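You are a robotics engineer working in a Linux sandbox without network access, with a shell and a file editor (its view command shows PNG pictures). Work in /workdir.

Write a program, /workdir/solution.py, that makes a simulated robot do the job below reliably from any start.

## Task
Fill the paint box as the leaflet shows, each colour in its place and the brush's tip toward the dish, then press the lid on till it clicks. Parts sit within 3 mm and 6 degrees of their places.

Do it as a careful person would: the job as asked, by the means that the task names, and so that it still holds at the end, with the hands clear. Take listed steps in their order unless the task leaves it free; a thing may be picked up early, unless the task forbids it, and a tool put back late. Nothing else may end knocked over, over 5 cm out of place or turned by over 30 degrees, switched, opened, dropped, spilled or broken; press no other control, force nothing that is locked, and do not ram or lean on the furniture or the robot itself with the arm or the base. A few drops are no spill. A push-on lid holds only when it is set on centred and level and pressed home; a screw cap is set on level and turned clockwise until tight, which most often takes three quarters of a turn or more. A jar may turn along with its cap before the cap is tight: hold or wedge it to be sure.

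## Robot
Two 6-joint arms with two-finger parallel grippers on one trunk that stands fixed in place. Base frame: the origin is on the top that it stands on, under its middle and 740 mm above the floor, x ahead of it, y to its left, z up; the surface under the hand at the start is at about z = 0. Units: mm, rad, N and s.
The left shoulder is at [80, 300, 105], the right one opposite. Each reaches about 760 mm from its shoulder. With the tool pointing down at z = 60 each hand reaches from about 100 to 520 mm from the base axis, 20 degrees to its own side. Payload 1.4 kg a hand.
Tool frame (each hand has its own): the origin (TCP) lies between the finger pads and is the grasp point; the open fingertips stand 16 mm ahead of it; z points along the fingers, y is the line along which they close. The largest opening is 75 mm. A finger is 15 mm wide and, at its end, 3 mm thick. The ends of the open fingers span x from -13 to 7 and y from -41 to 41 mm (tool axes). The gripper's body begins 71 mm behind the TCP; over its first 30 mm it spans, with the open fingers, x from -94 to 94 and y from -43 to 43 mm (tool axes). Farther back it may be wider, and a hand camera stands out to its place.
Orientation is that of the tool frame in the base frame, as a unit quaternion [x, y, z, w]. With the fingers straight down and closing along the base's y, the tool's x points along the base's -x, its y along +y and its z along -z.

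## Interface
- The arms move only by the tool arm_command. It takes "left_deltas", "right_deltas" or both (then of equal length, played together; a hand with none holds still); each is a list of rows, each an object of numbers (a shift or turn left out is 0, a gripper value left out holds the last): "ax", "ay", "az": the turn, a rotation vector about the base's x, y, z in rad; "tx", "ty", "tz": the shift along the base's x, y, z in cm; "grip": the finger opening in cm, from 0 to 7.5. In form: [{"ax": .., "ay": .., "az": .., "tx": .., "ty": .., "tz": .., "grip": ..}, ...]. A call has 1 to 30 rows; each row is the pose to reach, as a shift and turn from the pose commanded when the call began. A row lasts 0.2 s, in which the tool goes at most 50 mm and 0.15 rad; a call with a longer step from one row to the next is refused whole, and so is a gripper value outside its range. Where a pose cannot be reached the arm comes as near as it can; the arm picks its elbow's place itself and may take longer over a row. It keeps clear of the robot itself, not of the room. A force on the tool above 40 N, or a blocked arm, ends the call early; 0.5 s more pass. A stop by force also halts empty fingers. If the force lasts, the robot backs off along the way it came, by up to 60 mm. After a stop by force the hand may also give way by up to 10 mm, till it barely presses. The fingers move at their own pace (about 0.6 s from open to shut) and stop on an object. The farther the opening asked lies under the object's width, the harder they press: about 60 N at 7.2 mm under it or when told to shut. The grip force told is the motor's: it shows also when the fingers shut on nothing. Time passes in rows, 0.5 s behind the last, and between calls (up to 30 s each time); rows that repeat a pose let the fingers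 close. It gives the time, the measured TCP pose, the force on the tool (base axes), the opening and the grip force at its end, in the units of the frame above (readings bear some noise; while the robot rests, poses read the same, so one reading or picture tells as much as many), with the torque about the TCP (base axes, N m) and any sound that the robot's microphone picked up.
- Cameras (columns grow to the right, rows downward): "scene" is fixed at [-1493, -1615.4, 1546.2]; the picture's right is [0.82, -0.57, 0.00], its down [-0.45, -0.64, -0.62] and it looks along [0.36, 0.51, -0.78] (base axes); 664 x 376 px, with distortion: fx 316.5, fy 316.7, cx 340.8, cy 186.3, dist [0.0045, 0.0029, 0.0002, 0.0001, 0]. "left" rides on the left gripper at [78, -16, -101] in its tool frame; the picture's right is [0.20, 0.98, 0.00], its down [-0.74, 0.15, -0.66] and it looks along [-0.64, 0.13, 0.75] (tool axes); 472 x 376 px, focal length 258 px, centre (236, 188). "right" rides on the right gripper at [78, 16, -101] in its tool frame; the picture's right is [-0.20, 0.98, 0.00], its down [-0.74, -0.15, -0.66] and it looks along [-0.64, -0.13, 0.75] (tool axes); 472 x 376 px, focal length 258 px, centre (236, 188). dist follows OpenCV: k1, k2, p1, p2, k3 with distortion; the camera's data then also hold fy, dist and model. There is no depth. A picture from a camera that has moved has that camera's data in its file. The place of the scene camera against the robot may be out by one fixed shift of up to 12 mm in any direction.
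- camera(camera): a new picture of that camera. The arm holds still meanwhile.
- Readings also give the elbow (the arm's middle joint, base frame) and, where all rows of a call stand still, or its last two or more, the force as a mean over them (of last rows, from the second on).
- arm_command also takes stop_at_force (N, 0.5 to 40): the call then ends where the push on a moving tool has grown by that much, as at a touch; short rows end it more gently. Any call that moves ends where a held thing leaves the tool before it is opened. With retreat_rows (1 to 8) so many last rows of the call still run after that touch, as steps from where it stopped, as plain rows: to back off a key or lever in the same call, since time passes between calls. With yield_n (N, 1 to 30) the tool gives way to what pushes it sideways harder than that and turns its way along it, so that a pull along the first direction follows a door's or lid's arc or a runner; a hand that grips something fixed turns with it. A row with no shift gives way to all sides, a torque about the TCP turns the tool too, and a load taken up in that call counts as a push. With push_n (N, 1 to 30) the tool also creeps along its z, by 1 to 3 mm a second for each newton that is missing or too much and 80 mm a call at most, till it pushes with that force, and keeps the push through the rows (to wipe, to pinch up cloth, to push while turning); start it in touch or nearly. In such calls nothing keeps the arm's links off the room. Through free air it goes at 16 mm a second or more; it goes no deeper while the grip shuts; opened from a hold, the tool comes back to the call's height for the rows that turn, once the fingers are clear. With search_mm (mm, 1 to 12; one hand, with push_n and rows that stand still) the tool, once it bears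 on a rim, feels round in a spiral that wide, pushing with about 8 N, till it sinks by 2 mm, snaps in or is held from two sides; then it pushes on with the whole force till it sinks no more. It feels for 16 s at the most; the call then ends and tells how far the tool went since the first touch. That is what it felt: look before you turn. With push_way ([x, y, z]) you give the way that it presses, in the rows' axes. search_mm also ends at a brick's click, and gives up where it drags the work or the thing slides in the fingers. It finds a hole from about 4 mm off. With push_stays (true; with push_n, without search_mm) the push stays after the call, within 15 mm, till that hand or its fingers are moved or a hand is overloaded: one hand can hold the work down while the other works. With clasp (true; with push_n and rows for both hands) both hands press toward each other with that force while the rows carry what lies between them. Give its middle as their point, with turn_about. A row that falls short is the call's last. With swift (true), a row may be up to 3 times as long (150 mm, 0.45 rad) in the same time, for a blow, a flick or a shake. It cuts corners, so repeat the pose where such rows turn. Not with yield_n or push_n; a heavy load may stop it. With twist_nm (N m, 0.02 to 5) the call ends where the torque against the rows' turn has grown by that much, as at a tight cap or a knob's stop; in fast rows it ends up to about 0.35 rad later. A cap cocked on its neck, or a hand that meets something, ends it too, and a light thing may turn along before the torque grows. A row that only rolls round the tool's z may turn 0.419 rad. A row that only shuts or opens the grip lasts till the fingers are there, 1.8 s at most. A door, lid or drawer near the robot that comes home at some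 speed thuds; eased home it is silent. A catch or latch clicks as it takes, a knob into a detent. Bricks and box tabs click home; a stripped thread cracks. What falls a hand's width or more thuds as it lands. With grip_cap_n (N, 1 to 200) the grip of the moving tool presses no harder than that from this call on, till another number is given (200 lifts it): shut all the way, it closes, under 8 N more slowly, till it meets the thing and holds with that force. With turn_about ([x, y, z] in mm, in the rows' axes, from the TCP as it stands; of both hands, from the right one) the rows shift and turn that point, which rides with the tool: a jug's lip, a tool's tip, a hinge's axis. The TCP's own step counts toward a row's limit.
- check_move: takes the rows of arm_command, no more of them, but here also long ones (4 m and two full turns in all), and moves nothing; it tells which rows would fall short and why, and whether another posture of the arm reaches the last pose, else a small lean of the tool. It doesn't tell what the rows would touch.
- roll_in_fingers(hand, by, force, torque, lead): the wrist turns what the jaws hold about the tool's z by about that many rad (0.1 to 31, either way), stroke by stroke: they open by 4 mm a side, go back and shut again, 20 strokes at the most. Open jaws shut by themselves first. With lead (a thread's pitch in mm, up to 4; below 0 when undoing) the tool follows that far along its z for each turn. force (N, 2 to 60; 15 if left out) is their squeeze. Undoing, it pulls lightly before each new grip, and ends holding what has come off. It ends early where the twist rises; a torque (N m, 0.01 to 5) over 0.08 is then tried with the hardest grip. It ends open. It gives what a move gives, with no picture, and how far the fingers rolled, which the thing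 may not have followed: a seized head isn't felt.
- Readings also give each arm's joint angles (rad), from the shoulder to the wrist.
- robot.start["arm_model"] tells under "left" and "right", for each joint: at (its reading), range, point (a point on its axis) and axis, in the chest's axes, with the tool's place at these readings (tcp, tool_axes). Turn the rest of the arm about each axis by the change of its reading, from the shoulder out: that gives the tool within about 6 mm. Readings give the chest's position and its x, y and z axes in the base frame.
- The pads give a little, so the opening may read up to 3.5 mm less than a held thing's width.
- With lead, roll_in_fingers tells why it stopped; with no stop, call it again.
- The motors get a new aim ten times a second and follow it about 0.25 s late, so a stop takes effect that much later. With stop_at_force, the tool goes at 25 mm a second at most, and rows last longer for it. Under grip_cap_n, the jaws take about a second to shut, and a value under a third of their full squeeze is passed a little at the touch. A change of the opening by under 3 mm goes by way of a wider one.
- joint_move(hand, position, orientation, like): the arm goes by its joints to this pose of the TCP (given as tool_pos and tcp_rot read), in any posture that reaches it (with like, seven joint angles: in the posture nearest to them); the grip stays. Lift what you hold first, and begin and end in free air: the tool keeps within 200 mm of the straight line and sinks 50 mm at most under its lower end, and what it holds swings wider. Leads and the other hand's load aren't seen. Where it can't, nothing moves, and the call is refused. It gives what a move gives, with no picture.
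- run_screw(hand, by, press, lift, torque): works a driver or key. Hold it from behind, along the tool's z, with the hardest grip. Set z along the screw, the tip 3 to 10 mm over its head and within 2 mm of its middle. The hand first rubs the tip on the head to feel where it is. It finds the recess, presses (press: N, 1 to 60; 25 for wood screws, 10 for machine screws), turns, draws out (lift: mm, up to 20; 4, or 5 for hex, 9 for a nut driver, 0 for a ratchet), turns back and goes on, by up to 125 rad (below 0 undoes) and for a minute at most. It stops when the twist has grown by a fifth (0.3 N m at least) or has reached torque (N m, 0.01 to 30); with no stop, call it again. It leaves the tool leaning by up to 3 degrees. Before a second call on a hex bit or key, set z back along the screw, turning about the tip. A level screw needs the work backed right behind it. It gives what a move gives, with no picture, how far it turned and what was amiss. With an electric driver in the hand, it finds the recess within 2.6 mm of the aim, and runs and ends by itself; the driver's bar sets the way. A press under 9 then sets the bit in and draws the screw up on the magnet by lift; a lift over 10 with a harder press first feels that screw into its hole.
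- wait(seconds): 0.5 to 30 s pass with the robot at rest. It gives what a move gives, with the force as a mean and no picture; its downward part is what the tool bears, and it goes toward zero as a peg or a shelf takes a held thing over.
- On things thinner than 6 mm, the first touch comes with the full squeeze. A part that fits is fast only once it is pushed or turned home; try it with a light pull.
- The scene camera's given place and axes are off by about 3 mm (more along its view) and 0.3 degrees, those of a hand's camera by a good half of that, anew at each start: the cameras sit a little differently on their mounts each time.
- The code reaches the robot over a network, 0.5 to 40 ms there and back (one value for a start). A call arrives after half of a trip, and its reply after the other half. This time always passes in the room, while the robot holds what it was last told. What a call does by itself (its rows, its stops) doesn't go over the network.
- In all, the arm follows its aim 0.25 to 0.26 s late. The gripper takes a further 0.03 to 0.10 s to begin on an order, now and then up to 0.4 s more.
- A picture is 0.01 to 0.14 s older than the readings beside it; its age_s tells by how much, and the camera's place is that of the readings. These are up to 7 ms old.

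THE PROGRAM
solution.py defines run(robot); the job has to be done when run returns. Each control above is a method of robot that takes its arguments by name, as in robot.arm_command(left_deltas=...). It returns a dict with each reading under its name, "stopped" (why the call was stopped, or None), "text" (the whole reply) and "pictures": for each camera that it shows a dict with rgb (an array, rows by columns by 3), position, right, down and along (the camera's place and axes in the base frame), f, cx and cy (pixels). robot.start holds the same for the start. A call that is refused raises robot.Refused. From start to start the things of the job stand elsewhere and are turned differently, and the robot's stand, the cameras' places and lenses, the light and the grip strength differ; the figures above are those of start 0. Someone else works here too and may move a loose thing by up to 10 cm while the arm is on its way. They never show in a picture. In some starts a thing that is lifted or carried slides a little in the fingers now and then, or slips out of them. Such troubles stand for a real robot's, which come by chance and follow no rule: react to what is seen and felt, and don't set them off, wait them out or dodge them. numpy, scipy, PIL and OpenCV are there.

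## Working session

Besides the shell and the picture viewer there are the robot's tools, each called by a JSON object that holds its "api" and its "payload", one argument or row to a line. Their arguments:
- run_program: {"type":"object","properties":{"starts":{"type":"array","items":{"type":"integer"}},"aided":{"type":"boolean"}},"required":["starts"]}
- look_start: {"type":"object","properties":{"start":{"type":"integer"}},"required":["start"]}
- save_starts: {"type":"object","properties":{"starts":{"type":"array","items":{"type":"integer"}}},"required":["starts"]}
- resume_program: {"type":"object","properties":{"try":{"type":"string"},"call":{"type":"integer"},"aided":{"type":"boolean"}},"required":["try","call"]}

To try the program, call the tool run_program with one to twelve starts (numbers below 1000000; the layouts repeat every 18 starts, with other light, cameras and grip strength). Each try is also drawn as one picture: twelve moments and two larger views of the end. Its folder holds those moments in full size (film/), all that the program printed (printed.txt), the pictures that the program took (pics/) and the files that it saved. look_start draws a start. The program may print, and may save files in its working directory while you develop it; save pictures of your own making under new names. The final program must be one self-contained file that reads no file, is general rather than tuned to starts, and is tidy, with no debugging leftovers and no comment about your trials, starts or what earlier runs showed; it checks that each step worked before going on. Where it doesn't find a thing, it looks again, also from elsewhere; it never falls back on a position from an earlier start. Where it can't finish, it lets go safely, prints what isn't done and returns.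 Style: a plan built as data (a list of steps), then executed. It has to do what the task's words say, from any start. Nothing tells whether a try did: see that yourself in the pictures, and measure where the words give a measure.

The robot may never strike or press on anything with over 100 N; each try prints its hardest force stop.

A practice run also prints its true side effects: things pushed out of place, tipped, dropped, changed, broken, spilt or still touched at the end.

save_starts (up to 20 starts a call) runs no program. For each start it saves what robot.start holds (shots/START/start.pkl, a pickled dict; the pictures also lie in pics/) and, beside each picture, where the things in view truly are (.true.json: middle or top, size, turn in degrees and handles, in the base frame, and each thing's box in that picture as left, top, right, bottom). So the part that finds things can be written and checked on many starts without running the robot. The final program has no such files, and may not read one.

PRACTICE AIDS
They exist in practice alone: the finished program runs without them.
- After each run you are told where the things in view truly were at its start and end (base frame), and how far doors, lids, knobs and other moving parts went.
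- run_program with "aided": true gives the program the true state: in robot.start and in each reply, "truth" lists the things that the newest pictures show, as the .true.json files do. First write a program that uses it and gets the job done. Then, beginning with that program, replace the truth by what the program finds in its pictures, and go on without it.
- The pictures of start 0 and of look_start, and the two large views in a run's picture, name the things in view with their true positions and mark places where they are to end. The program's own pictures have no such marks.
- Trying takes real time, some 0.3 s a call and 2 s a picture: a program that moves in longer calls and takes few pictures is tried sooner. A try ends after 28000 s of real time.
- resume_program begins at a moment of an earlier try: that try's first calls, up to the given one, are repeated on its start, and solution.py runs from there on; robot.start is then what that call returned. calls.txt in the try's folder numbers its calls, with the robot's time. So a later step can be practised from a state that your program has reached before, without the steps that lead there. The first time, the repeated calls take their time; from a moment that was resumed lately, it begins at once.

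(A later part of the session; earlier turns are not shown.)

```bash
cd /workdir && wc -l src/*.py && cat src/h_job.py
```

```text
   99 src/a_geometry.py
  120 src/b_shapes.py
  203 src/c_belief.py
  197 src/d_view.py
  317 src/e_world.py
  238 src/f_arm.py
  274 src/g_planner.py
  391 src/h_job.py
   45 src/i_plan.py
 1884 total
# ---------------------------------------------------------------- the skills

# Postures from which a hand camera looks down on the table, and more of them for what these do not show.
LOOKOUTS = [(turn, -0.1, 1.9, 1.25, 0.7, 1.8) for turn in (-1.3, -0.85, -0.4, 0.05, 0.5)] \
    + [(turn, -0.5, 2.1, 1.45, 0.7, 1.3) for turn in (0.0, -0.8)] \
    + [(turn, -0.1, 1.9, 1.3, 2.44, -1.5) for turn in (0.6, -0.1)]
MORE_LOOKOUTS = [(turn, -0.35, 1.95, 1.5, 1.57, roll) for turn in (-1.5, -0.9, -0.3, 0.3, 0.9) for roll in (-2, 0, 2)] \
    + [(turn, 0.2, 1.5, 1.5, 1.57, 0) for turn in (-1.2, -0.6, 0, 0.6, 1.1)]
CROSSWISE = np.pi / 2, -np.pi / 2
TRIES = 12
DITHERS = 0, 0.8, -0.8, 0  # shifts of the aim along the line of sight, in which the eye is least sure


class Worker:
    def __init__(self, robot):
        belief = Belief()
        self.robot, self.world = robot, World(belief)
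        self.arms = left, right = Arm(robot, belief, "left"), Arm(robot, belief, "right")
        left.other, right.other = right, left
        self.planner = Planner(self.world, self.arms)
        self.things, self.box, self.done = self.world.things, self.world.things["box"], set()
        self.home = None  # where the box was found
        self.misses = Counter()  # how often the fingers have shut past a thing
        self.allowances = defaultdict(lambda: 0 * Z)  # corrections of the aim, from where a part came to lie

    @property
    def laden(self):
        """The arm that holds something, if any."""
        return next((arm for arm in self.arms if arm.load), None)

    @property
    def clicked(self):
        return any(arm.clicked for arm in self.arms)

    # ---- getting about

    def travel(self, arm, goal, opening=None):
        """Takes the arm to a posture in free air, with the other arm out of the way."""
        if not arm.other.parked:
            arm.other.move(self.planner.way(arm.other, PARK), rest=0)
        arm.move(self.planner.way(arm, np.array(arm.reached(goal))), opening)

    def rise(self, arm):
        """Lifts the hand straight up, clear of all that lies on the table."""
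        T = arm.tool.pose()
        missing = HOVER + 7 - (T @ TIP)[2, 3]
        if missing > 8:
            arm.move([arm.reached(self.planner.hover(arm, T, height)) for height in np.linspace(0, missing, 4)[1:]], pace=8)

    # ---- looking

    def snap(self, arm):
        return View(self.robot.camera(camera=arm.side)["pictures"][arm.side], arm)

    def look(self, arm):
        return self.world.take_in(self.snap(arm))

    def confirm(self, arm, thing):
        """Looks, and makes sure that the thing, or something in it, is about where it was, and so is the load."""
        view, load = self.snap(arm), arm.load
        held = load and load.T
        seen = self.world.take_in(view)
        if not any(other.within(thing) for other in seen):
            self.spot(thing, view)
            raise Setback(f"the {thing.name} is not where it was")
        if load and load not in seen and self.world.match(view, load):
            arm.grasp = replace(arm.grasp, exact=False)
        if load and (not arm.grasp.exact or abs(offset(held, load.T)[4]) * load.kind.size[0] > 12):
            raise Setback(f"the {load.name} has slid in the fingers")

    def spot(self, thing, view):
        """Searches a picture for a thing that has been moved."""
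        before = thing.pose()
        if self.world.rediscover(thing, view) and thing is self.box:
            self.home = thing.pose() @ inverse(before) @ self.home if before[:2, 3].any() else thing.pose()
        return thing.known

    def survey(self):
        for arm in self.arms:
            self.world.sight_fingers(View(self.robot.start["pictures"][arm.side], arm))
        views = []
        for arm in self.arms[::-1]:
            for lookout in LOOKOUTS:
                self.travel(arm, lookout, 0 if arm.gap > 5 else None)
                views.append(self.snap(arm))
            self.world.sight_fingers(views[-len(LOOKOUTS)])
        now = [(arm.q, arm.linkage.play) for arm in self.arms]
        self.world.calibrate(views)
        for thing in self.things.values():
            if thing.kind is not REST:
                self.world.discover(thing, views)
        for arm, joints in zip(self.arms, now):
            arm.place(*joints)
        self.home = self.box.pose()

    def search(self, thing):
        """Looks for a thing from one lookout after another, first around the place where it last was."""
        cells = grid(*(np.arange(*ends, 20) for ends in AREA.T), [10])
        chances = np.exp(-(norm(cells - thing.pose()[:3, 3]) / 90) ** 2) * thing.pose()[:2, 3].any() + 1e-3
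        lookouts = [(arm, q, arm.would_see(q, cells)) for arm in self.arms for q in np.array(LOOKOUTS + MORE_LOOKOUTS)
                    if self.planner.room_at(arm, q) > 5]
        for _ in range(min(len(lookouts), 24)):
            arm, q, sight = lookouts.pop(np.argmax([chances @ sight for _, _, sight in lookouts]))
            if arm.can_work(q):
                self.travel(arm, q, 0 if arm.gap > 5 and not arm.load else None)
                view = self.snap(arm)
                self.world.take_in(view)
                if self.spot(thing, view):
                    return
                chances *= 1 - 0.7 * sight
        raise Defeat(f"the {thing.name} is nowhere to be seen")

    # ---- taking and leaving

    def seize(self, thing, carriage):
        arm, grasp = carriage.arm, carriage.grasp

        def over(height):
            return arm.reached(self.planner.hover(arm, thing.pose() @ grasp.T, height))

        self.planner.failures[thing, arm, grasp] += 1
        self.travel(arm, over(HOVER), carriage.opening)
        self.confirm(arm, thing)
        risk, opening = self.planner.opening(arm, thing, grasp)
        if risk + self.planner.strain(arm, thing.pose() @ grasp.T, opening) > 1.3 * carriage.cost + 2:
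            raise Setback(f"there is too little room beside the {thing.name}")
        top = thing.kind.size[2] - HOLDS[thing.kind][1]
        arm.move([over(top + 9)], opening if abs(opening - arm.gap) > 1 else None, pace=12)
        self.confirm(arm, thing)
        if top > 6:
            arm.move([over(top + 4)], pace=6)
        for height in (top + 3, -1.2 * min(self.misses[thing], 2)):
            arm.trim(TIP, raised(thing.pose() @ grasp.T @ TIP, height), across=0.8, height=1.5 if height > 0 else 0.7)
        self.look(arm)
        arm.grip(grasp.width - 6)
        if not grasp.width - 4.5 < arm.gap < grasp.span + 1.5:
            arm.grip(max(opening, arm.gap + 5))
            self.misses[thing] += 1
            thing.loosen(thing.play(1.5))
            raise Setback(f"the {thing.name} is not between the fingers")
        self.planner.failures.clear()
        for other in self.arms:
            other.clicked = False
        self.take_over(arm, thing, grasp)

    @staticmethod
    def take_over(arm, thing, grasp):
        """The shut fingers centre the thing and turn its sides flat to them."""
        thing.attach(arm.tool)
        squared = np.array([0, 1, 0, 1, 0, 1] if abs(grasp.T[1, 1]) > 0.7 else [1, 0, 0, 0, 1, 1])
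        thing.T = nudged(inverse(grasp.T), offset(inverse(grasp.T), thing.T) * (1 - squared))
        thing.loosen((0.3, 0.3, 0.2, 0.01, 0.01, 0.01), keep=1 - squared)
        arm.load, arm.grasp = thing, grasp

    def release(self, arm):
        """Opens the fingers, eased off first so that they drag nothing along."""
        thing = arm.load
        arm.lower(-0.7)
        thing.attach(None)
        arm.grip(max(arm.gap, arm.grasp.width) + HOLDS[thing.kind][2])
        arm.load = arm.grasp = None
        self.rise(arm)

    def leave(self, arm):
        """Lets go of a load that stands on the table."""
        thing = arm.load
        self.release(arm)
        self.world.lay(thing, *thing.T[:2, 3], yaw_of(thing.T), askew=False)
        self.confirm(arm, thing)

    def set_aside(self, arm, targets):
        """Leaves the load on the bare table, where it is easy to bring to one of the targets from."""
        thing = arm.load
        spot = self.planner.relay(thing, Carriage(arm, arm.grasp, 0, [], 0), targets)
        self.travel(arm, self.planner.hover(arm, spot @ arm.grasp.T))
        self.look(arm)
        arm.glide(raised(spot @ arm.grasp.T, 3), pace=10)
        arm.lower(5)
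        self.leave(arm)

    def make_reachable(self, step):
        """Slides the box a little if the part's place in it is hard to reach."""
        carriage = self.planner.slide(self.box, self.home, self.things[step.part], step.seats(self.things))
        if carriage:
            self.seize(self.box, carriage)
            try:
                carriage.arm.glide(raised(carriage.stops[1] @ inverse(self.box.T), 1), pace=4)
            finally:
                self.leave(carriage.arm)

    def recover(self):
        """After a setback: notes what has left the fingers, and lifts the hands."""
        for arm in self.arms:
            arm.play([arm.idle()] * 3)
            if arm.load and arm.gap < arm.grasp.width - 4.5:
                arm.load.attach(None)
                arm.load.known, arm.load, arm.grasp = False, None, None
            with suppress(Setback):
                self.rise(arm)

    # ---- fitting a part

    def lift_of(self, step):
        """How far the part's highest corner stands over its seat, or infinity if the part is elsewhere."""
        part = self.things[step.part]
        corners = ring(*np.divide(part.kind.size[:2], 2), 0, np.inf)
        for seat in step.seats(self.things):
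            shifts = carry(inverse(seat) @ part.pose(), corners) - corners
            if part.known and norm(shifts[:, :2]).max() < 2.5:
                return shifts[:, 2].max()
        return np.inf

    def line_up(self, arm, rim):
        """Brings the load to just over the pose rim(), by eye."""
        part, turn = arm.load, 0.3 / arm.load.kind.size[0]
        for _ in range(3):
            arm.trim(part.T, rim(), above=3.4, across=0.22, height=0.8, turn=turn)
            self.look(arm)
            change, steps = arm.aim(part.T, rim())
            miss = steps[:, 3:] @ change[3:]
            if norm(miss[:2]) < 0.35 and abs(miss[5]) < 1.5 * turn:
                break

    def approach(self, arm, over):
        """Brings the load close over its place, which over(height) gives, and sights the box on the way."""
        def posture(height, aside=0):
            return self.planner.hover(arm, over(0) @ inverse(arm.load.T) @ pose(Y * aside * arm.sign), height)

        def room(aside):
            return -np.inf if posture(28, aside) is None else min(self.planner.room_at(arm, posture(28, aside)), 10)

        covering = arm.load.kind is LID  # it hides what is under it, so the box is sighted from beside
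        aside = max((55, -70, 40, -55), key=room) if covering else 0
        self.travel(arm, posture(HOVER, aside))
        self.confirm(arm, self.box)
        arm.move([arm.reached(posture(28 if covering else 20, aside))], pace=15)
        self.confirm(arm, self.box)
        if covering:
            arm.move([arm.reached(posture(28))], pace=10)
        arm.glide(over(14) @ inverse(arm.load.T), pace=5)
        arm.trim(arm.load.T, over(13), across=0.7, turn=0.02)

    def insert(self, arm, step, target):
        """Lowers the load into its place. A small part that lands on the rim is lifted and aimed anew."""
        part, holder = arm.load, self.things[step.holder]
        seat, heights = inverse(holder.pose()) @ target, []

        def over(height):
            return holder.pose() @ pose(Z * height + self.allowances[step]) @ seat

        def height():
            return (inverse(over(0)) @ part.pose())[2, 3]

        self.approach(arm, over)
        for dither in DITHERS if part.kind in SMALL else DITHERS[:1]:
            if heights:
                arm.lower(height() - step.depth - 2)
            shift = pose(dither * arm.tool.pose()[:3, 0] * (1, 1, 0))
            self.line_up(arm, lambda: shift @ over(step.depth - 1.2))
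            arm.lower(height() + 1.5)
            arm.tool.loosen((0.2, 0.2, 0.1, 0.001, 0.001, 0.002))
            self.box.loosen((0.4, 0.4, 0, 0, 0, 0.003))
            part.loosen((0.1, 0.1, 0.1, 0.005, 0.01, 0.005))
            self.look(arm)
            heights.append(height())
            if self.clicked or heights[-1] < max(1.3, min(max(heights), step.depth) - 2):
                return
        if heights[-1] > step.depth + 1:
            arm.grasp = replace(arm.grasp, exact=part.kind is LID)
            raise Setback(f"the {part.name} does not go into its place")

    def inspect(self, arm, step):
        """Looks at a part from where the hand is and from the sides. If it lies in its seat, it is the holder's."""
        part, holder = self.things[step.part], self.things[step.holder]
        part.assume(holder, flat(*step.seat), part.play(1.5))
        seen = part in self.look(arm)
        for side in self.planner.above(arm, part.pose(), CROSSWISE, 60):
            self.travel(arm, side)
            seen = part in self.look(arm)
            if seen and self.lift_of(step) < step.proud:
                break
        if not (self.clicked or seen and self.lift_of(step) < step.proud):
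            downhill = part.T[:3, 2] * part.kind.size + step.seat - part.T[:3, 3]
            self.allowances[step] = self.allowances[step] / 2 + 0.6 * unit(downhill * (1, 1, 0))
            part.attach(None)
            part.known = seen
            raise Setback(f"the {part.name} does not lie flat in its place")
        part.assume(holder, flat(*part.T[:2, 3], step.seat[2], yaw_of(part.T)), part.play(0.3))

    def over_box(self, T, yaws, height):
        """Takes a hand, shut, to that height over a pose on the box."""
        for arm in sorted(self.arms, key=lambda arm: abs(norm(T[:2, 3] - arm.chain.points[0, :2]) - 260)):
            for posture in self.planner.above(arm, T, yaws, height):
                self.travel(arm, posture, 0)
                self.confirm(arm, self.box)
                return arm
        raise Setback("no arm reaches over the box")

    def uncover(self):
        """Takes the lid away from the box, if it is there."""
        lid = self.things["lid"]
        if lid.known and lid.pose()[2, 3] > 5 and not self.laden:
            if carriage := self.planner.cheapest(self.planner.pickups(lid, 30.0)):
                self.seize(lid, carriage)
                self.rise(carriage.arm)
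        if self.laden:
            self.set_aside(self.laden, [])

    def bring(self, step):
        """Gets the part into a hand that can set it into its place. Gives that arm and the pose to set it to."""
        part = self.things[step.part]
        for _ in range(4):
            if arm := self.laden:
                holds = [Carriage(arm, arm.grasp, 0, [], 0)] * (arm.grasp.exact and arm.load is part)
                if carriage := self.planner.cheapest(self.planner.onward(part, holds, step.seats(self.things)), 2 * DETOUR):
                    return arm, carriage.stops[0]
            else:
                self.make_reachable(step)
                carriage = self.planner.fetch(part, step.seats(self.things))
                arm = carriage.arm
                self.seize(part, carriage)
                self.rise(arm)
                if len(carriage.stops) > 1:
                    return arm, carriage.stops[1]
            self.set_aside(arm, step.seats(self.things))
        raise Setback(f"no hand gets a good hold of the {part.name}")

    # ---- the plan's skills: each is one try, which ends in a Setback unless its result is seen or heard

    def put_in(self, step):
        part, rail = self.things[step.part], self.things["rail"]
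        if not self.laden and self.lift_of(step) < 1.5:
            arm = self.over_box(part.pose(), (0, np.pi), HOVER)
        else:
            arm, target = self.bring(step)
            self.insert(arm, step, target)
            self.release(arm)
            self.box.loosen((2, 2, 0, 0, 0, 0.02))
            rail.loosen(rail.play(0.2))
        self.inspect(arm, step)

    def review(self, step):
        """Takes a close look at the box. What was put in but is no longer in place is to be done again."""
        self.uncover()
        arm = self.over_box(self.things[step.part].pose(), CROSSWISE, 80)
        seen = self.look(arm)
        for earlier in [earlier for earlier in PLAN if earlier in self.done and earlier.holder]:
            if not any(thing.within(self.things[earlier.part]) for thing in seen):
                self.done.remove(earlier)
                self.inspect(arm, earlier)
                self.done.add(earlier)

    def press_home(self, step):
        lid = self.things[step.part]
        arm = self.over_box(lid.pose(), np.arange(4) * np.pi / 2, HOVER + 10)
        arm.glide(raised(arm.tool.pose(), lid.pose()[2, 3] + LID.size[2] + 2 - (arm.tool.pose() @ TIP)[2, 3]), pace=6)
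        arm.press(12 if self.clicked else 33)
        self.box.loosen((2, 2, 0, 0, 0, 0.02))
        self.rise(arm)
        if not self.clicked:
            raise Setback("the lid has not clicked")

    # ---- working through a plan

    def carry_out(self, plan):
        self.survey()
        setbacks = Counter()
        while step := next((step for step in plan if step not in self.done), None):
            try:
                for thing in (self.box, self.things[step.part]):
                    if not thing.known:
                        self.search(thing)
                step.skill(self, step)
                self.done.add(step)
            except Setback as setback:
                setbacks[step] += 1
                if setbacks[step] == TRIES:
                    raise Defeat(setback) from setback
                if setbacks[step] % 3 == 0 and not self.clicked:
                    self.done -= set(plan[plan.index(step) - step.back:plan.index(step)])
                self.recover()

    def withdraw(self):
        """Sets down what is still held and takes the hands away."""
        self.recover()
        for arm in sorted(self.arms, key=lambda arm: not arm.load):
            with suppress(Setback):
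                if arm.load:
                    self.set_aside(arm, [])
            with suppress(Setback):
                self.travel(arm, PARK)
```

```bash
cd /workdir && cat src/g_planner.py src/f_arm.py src/i_plan.py
```

```text
# ---------------------------------------------------------------- choosing grasps and ways

HOVER = 45.0  # how high over a grasp the hand arrives
DETOUR = 3.0  # the cost of setting a thing down to take it anew
POST, MAST = 62.0, 32.0  # the radii of the trunk's foot and of what stands on it
GUARD = 37, 102, 71  # the half sides of the block round an arm's stand that hands and loads must keep out of

# Where the fingertips go on each kind (along it, and how high), and how far they open to let go.
HOLDS = {RAIL: (0, 4.4, 10), PAN: (0, 5.9, 10), DISH: (0, 5.9, 7), BRUSH: (-14, 0.5, 4.5), LID: (0, 7.0, 16),
         BOX: (0, 2.0, 14)}
SMALL = PAN, DISH
LEANS = (0, 7, -7, 15, -15, 25, -25, 35, -35, 45)  # degrees about the line along which the fingers close


@dataclass(eq=False)
class Grasp:
    T: np.ndarray  # the tool in the thing's frame
    width: float  # between the shut fingers
    span: float  # between the open fingers
    cost: float
    exact: bool  # good enough to set the thing into its place


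@dataclass
class Carriage:
    arm: Arm
    grasp: Grasp
    opening: float
    stops: list  # the poses of the thing at which it is taken and left
    cost: float


def raised(T, height):
    return pose(Z * height) @ T


@cache
def grasps(kind):
    """Grasps from above. A small thing in a tight spot can also be taken off its middle, or askew."""
    middle, height, _ = HOLDS[kind]
    small, found = kind in SMALL, []
    shifts = {0: 0, **({5: 1.6, -5: 1.6, 9: 3, -9: 3} if small else {35: 2.5, -35: 2.5} if kind is not BRUSH else {})}
    manners = [(shift, lean, 0, 0) for shift in shifts for lean in LEANS]
    manners += [(0, lean, roll, twist) for lean in LEANS[5:] for roll in (0, 12, -12, 22, -22) for twist in (0, 20, -20)
                if small and (roll or twist)]
    for (shift, lean, roll, twist), quarter in itertools.product(manners, range(0, 4, 1 if small else 2)):
        length, width = kind.size[quarter % 2], kind.size[1 - quarter % 2]
        cost = shifts[shift] + abs(lean) / 10 + (roll / 12) ** 2 + abs(twist) / 12
        exact = abs(lean) <= 25 if kind is LID else abs(lean) <= 15 and not shift and not (kind is PAN and quarter % 2)
        lean, roll, twist = np.radians((lean, roll, twist))
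        z = height + 3 * abs(lean) + width / 5 * abs(roll)
        T = flat(middle, 0, z, quarter * np.pi / 2 + twist) @ pose(X * shift, rot(X * roll) @ rot(-Y * lean) @ DOWN)
        found.append(Grasp(T @ inverse(TIP), width, width + 0.8 * length * abs(twist) + 6 * abs(roll), cost, exact))
    return found


@cache
def hand_points(sign, gap):
    """Points on the fingers, and on the rest of the left (1) or right (-1) hand, in the tool frame."""
    levels = ((14.5, -7, 3), (9, -11, 3.8), (3, -15, 4.6), (-5, -20, 5.8), (-15, -27, 7))  # z, back edge, thickness
    finger = np.vstack([grid(np.linspace(back, 7, 8), (0, thick), [z]) for z, back, thick in levels]) + Y * gap / 2
    slides = grid((-60, -25, 4), (-gap / 2 - 23, 0, gap / 2 + 23), (-50, -75))
    camera = grid((58, 93), (-32, -19, -6), (-100, -121)) * (1, sign, 1)
    return np.r_[finger, finger * (1, -1, 1)], np.r_[slides, grid((-94, -45), (-45, 0, 45), (-71, -130, -200)), camera]


class Planner:
    def __init__(self, world, arms):
        self.world, self.arms, self.failures = world, arms, Counter()

    def room(self, points, *ignored):
        """The least distance of these points from the things and from the trunk's foot."""
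        gaps = [np.maximum(norm(points[:, :2]) - POST, points[:, 2] - 40)]
        for thing in self.world.others(*ignored):
            if thing.kind is LEAFLET:
                x, y, z = carry(inverse(thing.pose() @ SHEET), points).T
                gaps.append(np.max([abs(x) - 210, y - 305, z], 0) - 5)
            else:
                beside = abs(thing.distance(points) + 2) - 2 if thing.kind is TRAY else thing.distance(points)
                gaps.append(np.maximum(beside, points[:, 2] - thing.pose()[2, 3] - thing.kind.size[2]))
        return np.min(gaps)

    def clearance(self, arm, T, gap, *ignored):
        """How much room the hand has among the things with the tool at T. Its body is to keep 12 mm more."""
        fingertips, body = (carry(T, points) for points in hand_points(arm.sign, round(gap)))
        return min(self.room(fingertips, *ignored), self.room(body, *ignored) - 12, body[:, 2].min() - 12)

    def elbow_room(self, arm, q, gap):
        """How much room the hand has from the robot, both truly and as the robot's own guard reckons it."""
        points = np.vstack(hand_points(arm.sign, round(gap)))
        reckoned, true = carry(arm.chain.links(q)[0], points), carry(arm.tool_at(q), points)
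        return min(self.off_stands(reckoned), self.off_robot(arm, q, np.r_[reckoned, true]))

    def off_stands(self, points):
        return min(off_block(points - arm.chain.points[0] * (1, 1, 0), GUARD).min() for arm in self.arms)

    def off_robot(self, arm, q, points):
        """The least distance of these points from the trunk and the arms, with this arm in that posture."""
        return min(norm(points[:, :2]).min() - MAST, *(other.distance(q if other is arm else PARK, points) for other in self.arms))

    def load_room(self, arm, q):
        """How much room the hand's load has from the robot."""
        if not arm.load:
            return np.inf
        x, y, z = arm.load.kind.size
        points = carry(arm.tool_at(q) @ arm.load.T, np.r_[ring(x / 2, y / 2, 0, 10), ring(x / 2, y / 2, z, 20)])
        return min(self.off_stands(points) - 5, self.off_robot(arm, q, points) - 20)

    def strain(self, arm, T, gap):
        """How near the arm is to its limits at T and on the way down to it."""
        low = arm.joints_for(T, margin=0.1)
        high = None if low is None else arm.joints_for(raised(T, 12), low, 0.04)
        room = -np.inf if high is None else self.elbow_room(arm, high, gap)
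        if room < -3:
            return np.inf
        spare = np.minimum(low - arm.chain.low, arm.chain.high - low).min()
        return 12 * max(0.25 - spare, 0) + 3 * max(0.8 - low[2], 0) + max(30 - room, 0) ** 2 / 70

    def hover(self, arm, T, height=HOVER):
        """The joints over the tool pose T, or None. Far out the hand has to lean for that, close in to back away."""
        tip = (T @ TIP)[:3, 3]
        out = unit((tip - arm.chain.points[0]) * (1, 1, 0))
        for shift in np.linspace(0, max(height - 9, 0), 5):
            tools = (pose(tip + Z * height + unit(out + X / 2) * shift, rot(np.cross(out, Z) * lean) @ T[:3, :3]) @ inverse(TIP)
                     for lean in np.arange(0, 0.8, 0.05))
            q = next((q for q in map(arm.joints_for, tools) if q is not None), None)
            if q is None or norm(tip - arm.chain.points[0]) > 300 or min(self.elbow_room(arm, q, 45) - 18, self.load_room(arm, q)) > 0:
                break
        return q

    def opening(self, arm, thing, grasp):
        """The cost and the width of the opening with which the fingers best pass between the thing and its neighbours."""
        def risk(room):
            return 6 * np.exp(-max(room, 0) / 1.3) + 2 * max(-room, 0)

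        T, ignored = thing.pose() @ grasp.T, [thing, *self.world.beneath(thing)]
        return min((risk(spare / 2) + risk(self.clearance(arm, T, grasp.span + spare, *ignored)), grasp.span + spare)
                   for spare in (16, 12, 9, 7, 5))

    def pickups(self, thing, limit):
        """The ways to take hold of the thing."""
        for arm, grasp in itertools.product(self.arms, grasps(thing.kind)):
            strain = self.strain(arm, thing.pose() @ grasp.T, grasp.span + 14) if grasp.cost < limit else np.inf
            if strain < np.inf:
                risk, opening = self.opening(arm, thing, grasp)
                cost = grasp.cost + strain + risk + self.failures[thing, arm, grasp] * (1 + strain / 2)
                yield Carriage(arm, grasp, opening, [thing.pose()], cost)

    def onward(self, thing, carriages, targets):
        """These carriages, each continued to each of the targets that it reaches."""
        flush = [other for other in self.world.others() if other.within(thing) or other.kind in (BOX, RAIL)]
        for carriage, target in itertools.product(carriages, targets):
            T, gap = target @ carriage.grasp.T, carriage.grasp.width + 6
            strain = self.strain(carriage.arm, T, gap)
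            if strain < np.inf:
                cost = carriage.cost + 1.5 * strain + max(2 - self.clearance(carriage.arm, T, gap, *flush), 0)
                yield replace(carriage, stops=carriage.stops + [target], cost=cost)

    def cheapest(self, carriages, limit=30.0):
        """The cheapest of the carriages in which the arm keeps clear of the robot."""
        for carriage in sorted(carriages, key=lambda carriage: carriage.cost):
            arm, tools = carriage.arm, [stop @ carriage.grasp.T for stop in carriage.stops]
            if carriage.cost < limit and all(arm.can_work(self.hover(arm, T), arm.joints_for(T)) for T in tools):
                return carriage
        return None

    def endings(self, thing, targets):
        """The ways to set the thing onto one of the targets."""
        holds = [Carriage(arm, grasp, 0, [], grasp.cost) for arm in self.arms for grasp in grasps(thing.kind) if grasp.exact]
        return list(self.onward(thing, holds, targets))

    def fetch(self, thing, targets):
        """A carriage to one of the targets, or only a pickup where the thing is better taken anew from elsewhere."""
        for limit in (1.55, 30.0):
            pickups = list(self.pickups(thing, limit))
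            if first := self.cheapest(pickups, limit):
                break
        last = self.cheapest(self.endings(thing, targets))
        if not first or not last:
            raise Setback(f"no arm reaches the {thing.name}" + ("'s place" if first else ""))
        level = tilt_of(thing.pose()) < 0.1 and (thing.kind not in SMALL or thing.pose()[2, 3] < 6.5)
        exact = [pickup for pickup in pickups if pickup.grasp.exact and level]
        return self.cheapest(self.onward(thing, exact, targets), first.cost + last.cost + DETOUR) or first

    def slide(self, box, home, thing, targets):
        """A carriage that leaves the box near its home and makes the targets in it much easier to reach, or None."""
        def effort(T):
            ending = self.cheapest(self.endings(thing, [T @ inverse(box.pose()) @ target for target in targets]))
            return ending.cost if ending else 30.0

        def free(T):
            points = carry(T, ring(*np.divide(BOX.size[:2], 2), 0, 10))
            content = [other for other in self.world.others() if other.within(box)]
            return min(self.off_stands(points), self.room(points, *content)) > 4

        now = effort(box.pose())
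        if now < 2 * DETOUR:
            return None
        places = [home @ flat(far * np.cos(way), far * np.sin(way), 0, yaw)
                  for far, way, yaw in grid((18, 34), np.arange(8) * np.pi / 4, (0, 0.15, -0.15))]
        efforts = sorted(((effort(T), T) for T in filter(free, places)), key=lambda pair: pair[0])
        better = [T for cost, T in efforts[:3] if cost < now - DETOUR]
        return self.cheapest(self.onward(box, list(self.pickups(box, 30.0)), better))

    def free_spots(self, thing, bases):
        """Poses on the bare table, the nearest to easy reach from these arm bases first."""
        spots = grid(np.arange(100, 480, 10), np.arange(-300, 560, 10), [0], np.arange(12) * np.pi / 6)
        x, y = np.array(thing.kind.size[:2]) / 2
        turned = np.array([carry(flat(0, 0, 0, yaw), patch(x, y, 0, 15)) for yaw in spots[:12, 3]])
        points = spots[:, None, :3] + np.tile(turned, (len(spots) // 12, 1, 1))
        room = np.min([other.distance(points).min(1) for other in self.world.others(thing)], 0)
        room = np.minimum(room, norm(spots[:, :2]) - 130)
        cost = np.maximum(30 - room, 0) * 4 + np.where(room < 12, np.inf, 0)
        cost += np.max([abs(norm(spots[:, :2] - base[:2]) - 280) for base in bases], 0)
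        cost += norm(spots[:, :2] - thing.pose()[:2, 3]) / 8
        for _ in range(5):
            if cost.min() < np.inf:
                here = norm(spots[:, :2] - spots[cost.argmin(), :2])
                yield [flat(*spot) for spot in spots[(here == 0) & (cost < np.inf)]]
                cost[here < 50] = np.inf

    def relay(self, thing, held, targets):
        """A pose on the bare table that the held thing can be left at, to be brought to one of the targets from there."""
        ends = sorted(self.endings(thing, targets), key=lambda end: end.cost)
        last = self.cheapest(ends) or held
        ends = [end for end in ends if end.arm is last.arm and end.cost >= last.cost][:4] or [held]
        found = []
        for spots in self.free_spots(thing, [held.arm.chain.points[0], last.arm.chain.points[0]]):
            for carriage in self.onward(thing, [held], spots):
                spot = carriage.stops[0]
                carriage.cost += min(end.cost + self.strain(end.arm, spot @ end.grasp.T, end.grasp.width + 14) for end in ends)
                found.append(replace(carriage, cost=carriage.cost + len(found) / 100))
        best = self.cheapest(found)
        if not best:
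            raise Setback(f"there is no free spot for the {thing.name}")
        return best.stops[0]

    def above(self, arm, T, yaws, height):
        """Postures with the fingertips that high over T and the hand turned by these yaws, the easiest first."""
        tools = [flat(*T[:3, 3], yaw_of(T) + yaw) @ pose(axes=DOWN) @ inverse(TIP) for yaw in yaws]
        postures = [q for q in (self.hover(arm, tool, height) for tool in tools) if q is not None]
        return filter(arm.can_work, sorted(postures, key=lambda q: abs(q[5]) - min(self.elbow_room(arm, q, arm.gap), 25) / 10))

    def room_at(self, arm, q):
        """How much room the hand and its load have in that posture, when passing over the table."""
        T = arm.tool_at(q)
        least = min(self.clearance(arm, T, arm.gap, arm.load), (T @ TIP)[2, 3] - 28, self.elbow_room(arm, q, arm.gap) - 4)
        if not arm.load:
            return least
        underside = carry(T @ arm.load.T, ring(*np.divide(arm.load.kind.size[:2], 2), 0, 25))
        return min(least, self.room(underside, arm.load), underside[:, 2].min() - 15, self.load_room(arm, q))

    def way(self, arm, goal):
        """Postures that lead to the goal, clear of the robot and with the most room for the hand and its load."""
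        def backed_off(q):
            T = arm.tool_at(q)
            out = unit((T[:3, 3] - arm.chain.points[0]) * (1, 1, 0))
            behind = arm.joints_for(pose(80 * unit(out + 2 * X) + 15 * Z) @ T, q)
            return q if behind is None else behind

        def postures(way):
            return [q for a, b in zip([arm.q] + way, way) for q in np.linspace(a, b, int(abs(b - a).max() / 0.12) + 3)[1:]]

        here, there = drawn_in(arm.q), drawn_in(goal)
        ahead = [np.r_[0, here[1:]], np.r_[0, there[1:]]]
        middles = [[], [(here + there) / 2], [here, there], [here, *ahead, there]]
        ways = [[*middle, goal] for middle in middles] + [[backed_off(arm.q), *middle, backed_off(goal), goal] for middle in middles]
        enough, merits = min(self.room_at(arm, arm.q) - 1, self.room_at(arm, goal) - 1, 10), []
        for way in ways:
            room = min(self.room_at(arm, q) for q in postures(way)) - 1000 * bool(arm.hindrance(arm.commands(way)))
            if room > enough:
                return way
            merits.append(room - len(merits) / 2)
        return ways[np.argmax(merits)]
# ---------------------------------------------------------------- moving an arm

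TIP = pose(Z * 14.5)  # the end of the fingers in the tool frame
PARK = np.array([-0.6, -0.3, 2.0, 1.4, 1.57, 0.0])  # the posture of the arm that is not at work


class Setback(Exception):
    """A try did not work out."""


class Defeat(Exception):
    """The job cannot be finished."""


def drawn_in(q):
    """A posture high over the table that faces the same way."""
    return np.r_[np.clip(q[0], -2, 1.0), -0.1, 1.8, 1.35, 1.57, q[5]]


class Arm(Hand):
    """Moves are planned in joint readings. Friction keeps each joint behind its command, so the command leads."""

    def __init__(self, robot, belief, side):
        super().__init__(belief, robot.start, side)
        self.robot, self.command, self.reply = robot, self.chain.zero, robot.start
        self.other, self.grasp, self.clicked = None, None, False
        self.friction = 1e-3 * np.array([[8, 19, 17, 13, 11, 12], [5, 14, 16, 12, 12, 12]])  # backward, forward
        self.stuck = np.zeros(6)

    @property
    def q(self):
        return self.linkage.q

    @property
    def parked(self):
        return abs(self.q - PARK).max() < 0.15

    @property
    def bearing(self):
        """The force with which the tool bears on what is under it."""
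        return self.reply[self.side + "_wrist_force"][2]

    def joints_for(self, T, near=None, margin=0.03):
        """The readings at which the tool truly is at T, or None."""
        if near is None:
            wrist = carry(T, (-45, 0, -165)) - self.chain.points[0]
            turn = np.arctan2(wrist[1], wrist[0])
            roll = wrap(yaw_of(T[:3, :3] @ DOWN) - turn)
            if abs(roll) > 2.4 or norm(wrist) > 620:
                return None
            near = np.array([-self.sign * turn, 0.2, 1.7, 1.2, 1.57, self.sign * roll])
        true = q = self.chain.solve(T @ inverse(self.tool.T), near, -0.2)
        if true is None:
            return None
        for _ in range(2):
            q = true - self.linkage.causes(q, np.sign(q - self.q)) @ self.linkage.errors
        return q if (q > self.chain.low + margin).all() and (q < self.chain.high - margin).all() else None

    def tool_at(self, q):
        """About where the tool truly is at these readings."""
        return self.chain.reach(q + self.linkage.mix @ self.linkage.errors)[0]

    def would_see(self, q, points):
        """From 0 to 1: how well the camera would show each point in that posture."""
        x, y, z = (seen := carry(inverse(self.tool_at(q) @ self.camera.T), points)).T
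        shown, camera = (abs(x) < 0.8 * z) & (y > -0.62 * z) & (y < 0.5 * abs(x) - 0.15 * z), self.camera.pose()
        if self.load:
            shown &= ~self.load.hides(camera[:3, 3], carry(camera, seen))
        return shown * np.clip((500 - norm(seen)) / 200, 0, 1)

    def distance(self, q, points):
        """The least distance of these points from the arm's stand, shoulder and upper arm in that posture."""
        base, shoulder, elbow = self.chain.links(q)[2][:3]
        return min(off_line(points, base * (1, 1, 0), base).min() - 40, norm(points - shoulder).min() - 50,
                   off_line(points, shoulder, elbow).min() - 42)

    def reached(self, q):
        if q is None:
            raise Setback(f"the {self.side} arm does not reach there")
        return q

    def rows(self, commands):
        origin, turn, rows = self.chain.reach(self.command)[0], 0 * Z, []
        for q in commands:
            T = self.chain.reach(q)[0]
            short = rotvec(T[:3, :3] @ origin[:3, :3].T)
            turn = min(short, short - 2 * np.pi * unit(short), key=lambda vector: norm(vector - turn))
            rows.append(dict(zip(("tx", "ty", "tz", "ax", "ay", "az"), np.r_[(T - origin)[:3, 3] / 10, turn].tolist())))
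        return rows

    def hindrance(self, commands):
        """What the robot has against these joint commands, of which those at the ends are checked most closely."""
        checked = np.unique(np.round((1 - np.cos(np.linspace(0, np.pi, 30))) / 2 * (len(commands) - 1))).astype(int)
        rows = self.rows(np.clip(commands, self.chain.low + 0.002, self.chain.high - 0.002)[checked])
        try:
            return self.robot.check_move(**{self.side + "_deltas": rows})["text"].partition("fall short")[2]
        except self.robot.Refused as refusal:
            return str(refusal)

    def can_work(self, *postures):
        """Whether the arm can come down through these postures, once the other arm is out of the way."""
        if any(q is None for q in postures):
            return False
        leeway = np.array([0, 0.015, 0.012, 0.008, 0, 0])
        hindrance = self.hindrance([*np.linspace(drawn_in(self.q), drawn_in(postures[0]), 6), *postures, postures[-1] + leeway])
        return not hindrance or "other arm" in hindrance and not self.other.parked

    def play(self, commands, opening=None):
        """Sends joint commands as rows. False if the robot cut the call short."""
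        commands = np.clip(commands, self.chain.low + 0.002, self.chain.high - 0.002)
        for i in range(0, len(commands), 30):
            rows = self.rows(commands[i:i + 30])
            if opening is not None and i == 0:
                rows[0]["grip"] = float(np.clip(opening, 0, 75)) / 10
            try:
                self.reply = self.robot.arm_command(**{self.side + "_deltas": rows})
            except self.robot.Refused:
                return False
            self.read(self.reply)
            self.clicked |= any(sound in self.reply["text"].partition("heard")[2] for sound in ("snap", "click"))
            if self.reply["stopped"] or any(words in self.reply["text"] for words in ("out of reach", "now the measured")):
                self.hold_here()
                return False
            self.command = commands[i:i + 30][-1]
        return True

    def hold_here(self):
        """Makes the present posture the commanded one, from which the next rows count."""
        T, self.command = self.chain.reach(self.q)[0], self.q
        if "now the measured" not in self.reply["text"]:
            with suppress(self.robot.Refused):
                self.robot.joint_move(hand=self.side, position=T[:3, 3].tolist(), like=np.insert(self.q, 2, 0).tolist(),
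                                      orientation=Rotation.from_matrix(T[:3, :3]).as_quat().tolist())

    def grip(self, opening):
        self.play([self.command] * 3, opening)

    def lead(self, q, way):
        """How far the command has to lie ahead of joints that go that way (each from -1 to 1)."""
        lead = np.where(way > 0, self.friction[1], self.friction[0])
        lead[1] += 0.016 * (norm(self.chain.reach(q)[0][:2, 3] - self.chain.points[0, :2]) - 260) / 300
        return lead * way

    def commands(self, postures, pace=30.0):
        """The commands that take the arm through these postures, pace mm a row at most."""
        commands, q = [], self.q
        for goal in postures:
            way = np.clip((goal - q) / 0.003, -1, 1)
            path = [self.chain.reach(between)[0] for between in np.linspace(q, goal, 5)]
            steps = np.array([offset(a, b) for a, b in zip(path, path[1:])])
            count = int(4 * max(norm(steps[:, :3]).max() / pace, norm(steps[:, 3:]).max() / 0.12)) + 1
            commands += [between + self.lead(between, way) for between in np.linspace(q, goal, count + 1)]
            q = goal
        return commands

    def move(self, postures, opening=None, pace=30.0, rest=2):
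        commands = self.commands(postures, pace)
        if not self.play(commands + commands[-1:] * rest, opening):
            raise Setback(f"the {self.side} arm was stopped on its way")

    def nudge(self, change):
        """Moves joints by a little, and learns their friction from where they end."""
        before, way = self.q, np.sign(change)
        goal = before + change + (way - self.linkage.play) * Linkage.PLAY * abs(way) * (1, 0, 0, 1, 1, 1)
        self.stuck *= np.sign(self.stuck) == way
        lead = self.lead(goal, way)
        command = np.where(way, goal + lead + self.stuck, self.idle())
        if not self.play([(self.command + command) / 2] + [command] * 3):
            raise Setback(f"the {self.side} arm was stopped on its way")
        if self.bearing > 11:
            raise Setback(f"the {self.side} hand came down on something")
        moved = (self.q - before) * way > np.minimum(0.0015, abs(goal - before) / 2)
        self.stuck = np.where(moved, 0, np.clip(self.stuck + 0.002 * way, -0.012, 0.012))
        learnt = self.friction + 0.4 * moved * np.clip((command - self.q - lead) * way, -0.004, 0.004) * [way < 0, way > 0]
        self.friction = np.clip(learnt, 0.003, 0.03)

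    def glide(self, T, opening=None, pace=15.0, rest=2):
        """Takes the tool straight to T."""
        start, postures = self.tool.pose(), [self.q]
        step = offset(start, T)
        for share in np.linspace(0, 1, int(norm(step[:3]) / 30) + 2)[1:]:
            postures.append(self.reached(self.joints_for(nudged(start, step * share), postures[-1], 0)))
        self.move(postures[1:], opening, pace, rest)

    def miss(self, point, goal):
        """From a frame on the tool to its goal: the shift and turn, and how each joint acts on them, in base axes."""
        now = self.tool.pose() @ point
        axes = block_diag(now[:3, :3], now[:3, :3])
        return axes @ offset(now, goal), axes @ adjoint(inverse(self.tool.T @ point)) @ self.linkage.steps

    def aim(self, point, goal):
        """The change of the shoulder and the wrist that takes a frame on the tool to its goal, and its effects."""
        miss, steps = self.miss(point, goal)
        change = np.zeros(6)
        change[[1, 3, 4, 5]] = np.linalg.solve(steps[np.ix_([0, 1, 2, 5], [1, 3, 4, 5])], miss[[0, 1, 2, 5]])
        return change, steps

    def trim(self, point, goal, above=0.0, across=0.5, height=1.0, turn=0.01):
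        """Brings a frame on the tool to where the shoulder alone would lower it by above onto its goal.

        The wrist does the fine work, since the big joints move in jerks.
        """
        for _ in range(12):
            change, steps = self.aim(point, goal)
            change[1] += above / steps[2, 1]
            matters = (norm(steps[:2].T) * abs(change) > across) | (abs(steps[5] * change) > turn)
            matters[1] = abs(steps[2, 1] * change[1]) > height
            if not matters.any():
                break
            self.nudge(np.clip(change, -0.05, 0.05) * matters)

    def lower(self, depth):
        """Goes down by the shoulder alone, which keeps the aim: that far, or till the tool bears on something."""
        down = np.eye(6)[1] / -self.miss(TIP, np.eye(4))[1][2, 1]
        before, free = self.q, self.bearing
        start = np.where(down, self.q + self.lead(self.q, np.sign(down * depth)), self.idle())
        commands = np.linspace(start, start + down * depth, 5)
        for _ in range(3):
            went = self.play([*commands, commands[-1]])
            left = depth - (self.q - before)[1] / down[1]
            if not went or left < 1 or self.bearing - free > 4:
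                break
            commands = [self.command + down * min(left, 3)] * 2

    def press(self, force):
        """Presses straight down, ever harder, till there is a click or that force is reached; then eases off."""
        T, commands = self.chain.reach(self.command)[0], [self.command]
        for depth in range(8, 70, 4):
            commands.append(self.reached(self.chain.solve(pose(-Z * depth) @ T, commands[-1])))
            if not self.play(commands[-1:] * 4):
                return
            if self.clicked or self.bearing > force:
                break
        self.play(np.linspace(commands[-1], commands[0], 6))

    def idle(self):
        """A command under which no joint moves."""
        return self.q + np.clip(self.command - self.q, -self.friction[0] / 2, self.friction[1] / 2)
# ---------------------------------------------------------------- the plan


@dataclass(frozen=True, eq=False)
class Step:
    skill: callable
    part: str
    holder: str = None
    seat: tuple = None  # where the part ends, in the holder's frame
    depth: float = None  # how far it sinks into the holder
    proud: float = 2.2  # with a corner this far over its seat, it is not in
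    back: int = 0  # how many steps before it are done anew when it keeps failing

    def seats(self, things):
        """The poses in which the part is in its place."""
        turns = np.arange(0, 6, things[self.part].kind.period)
        return [things[self.holder].pose() @ flat(*self.seat, turn) for turn in turns]


# As the leaflet shows them, from the far end of the rail to the end by the dish.
ORDER = "yellow", "orange", "red", "pink", "purple", "blue", "teal", "green", "brown", "black"

PLAN = [
    Step(Worker.review, "box"),
    Step(Worker.put_in, "rail", "box", (-17.55, 7.5, 6.8), 4.0),
    *(Step(Worker.put_in, paint, "rail", (x, 0, 3.0), 5.0) for paint, x in zip(ORDER, SLOTS)),
    Step(Worker.put_in, "brush", "box", (-28.6, -15.4, 6.6), 4.2, proud=4.0),
    Step(Worker.put_in, "dish", "box", (98.85, 0, 6.6), 4.2),
    Step(Worker.review, "box"),
    Step(Worker.put_in, "lid", "box", (0, 0, 7.0), 4.0, back=1),
    Step(Worker.press_home, "lid", back=2),
]


def run(robot):
    worker = Worker(robot)
    try:
        worker.carry_out(PLAN)
    except (Defeat, Setback) as reason:
        left = [f"{step.skill.__name__.replace('_', ' ')} {step.part}" for step in PLAN if step not in worker.done]
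        print(f"Stopped, as {reason}. Not done: {', '.join(left)}.")
    else:
        print("The paint box is filled and its lid has clicked shut.")
    finally:
        worker.withdraw()
```

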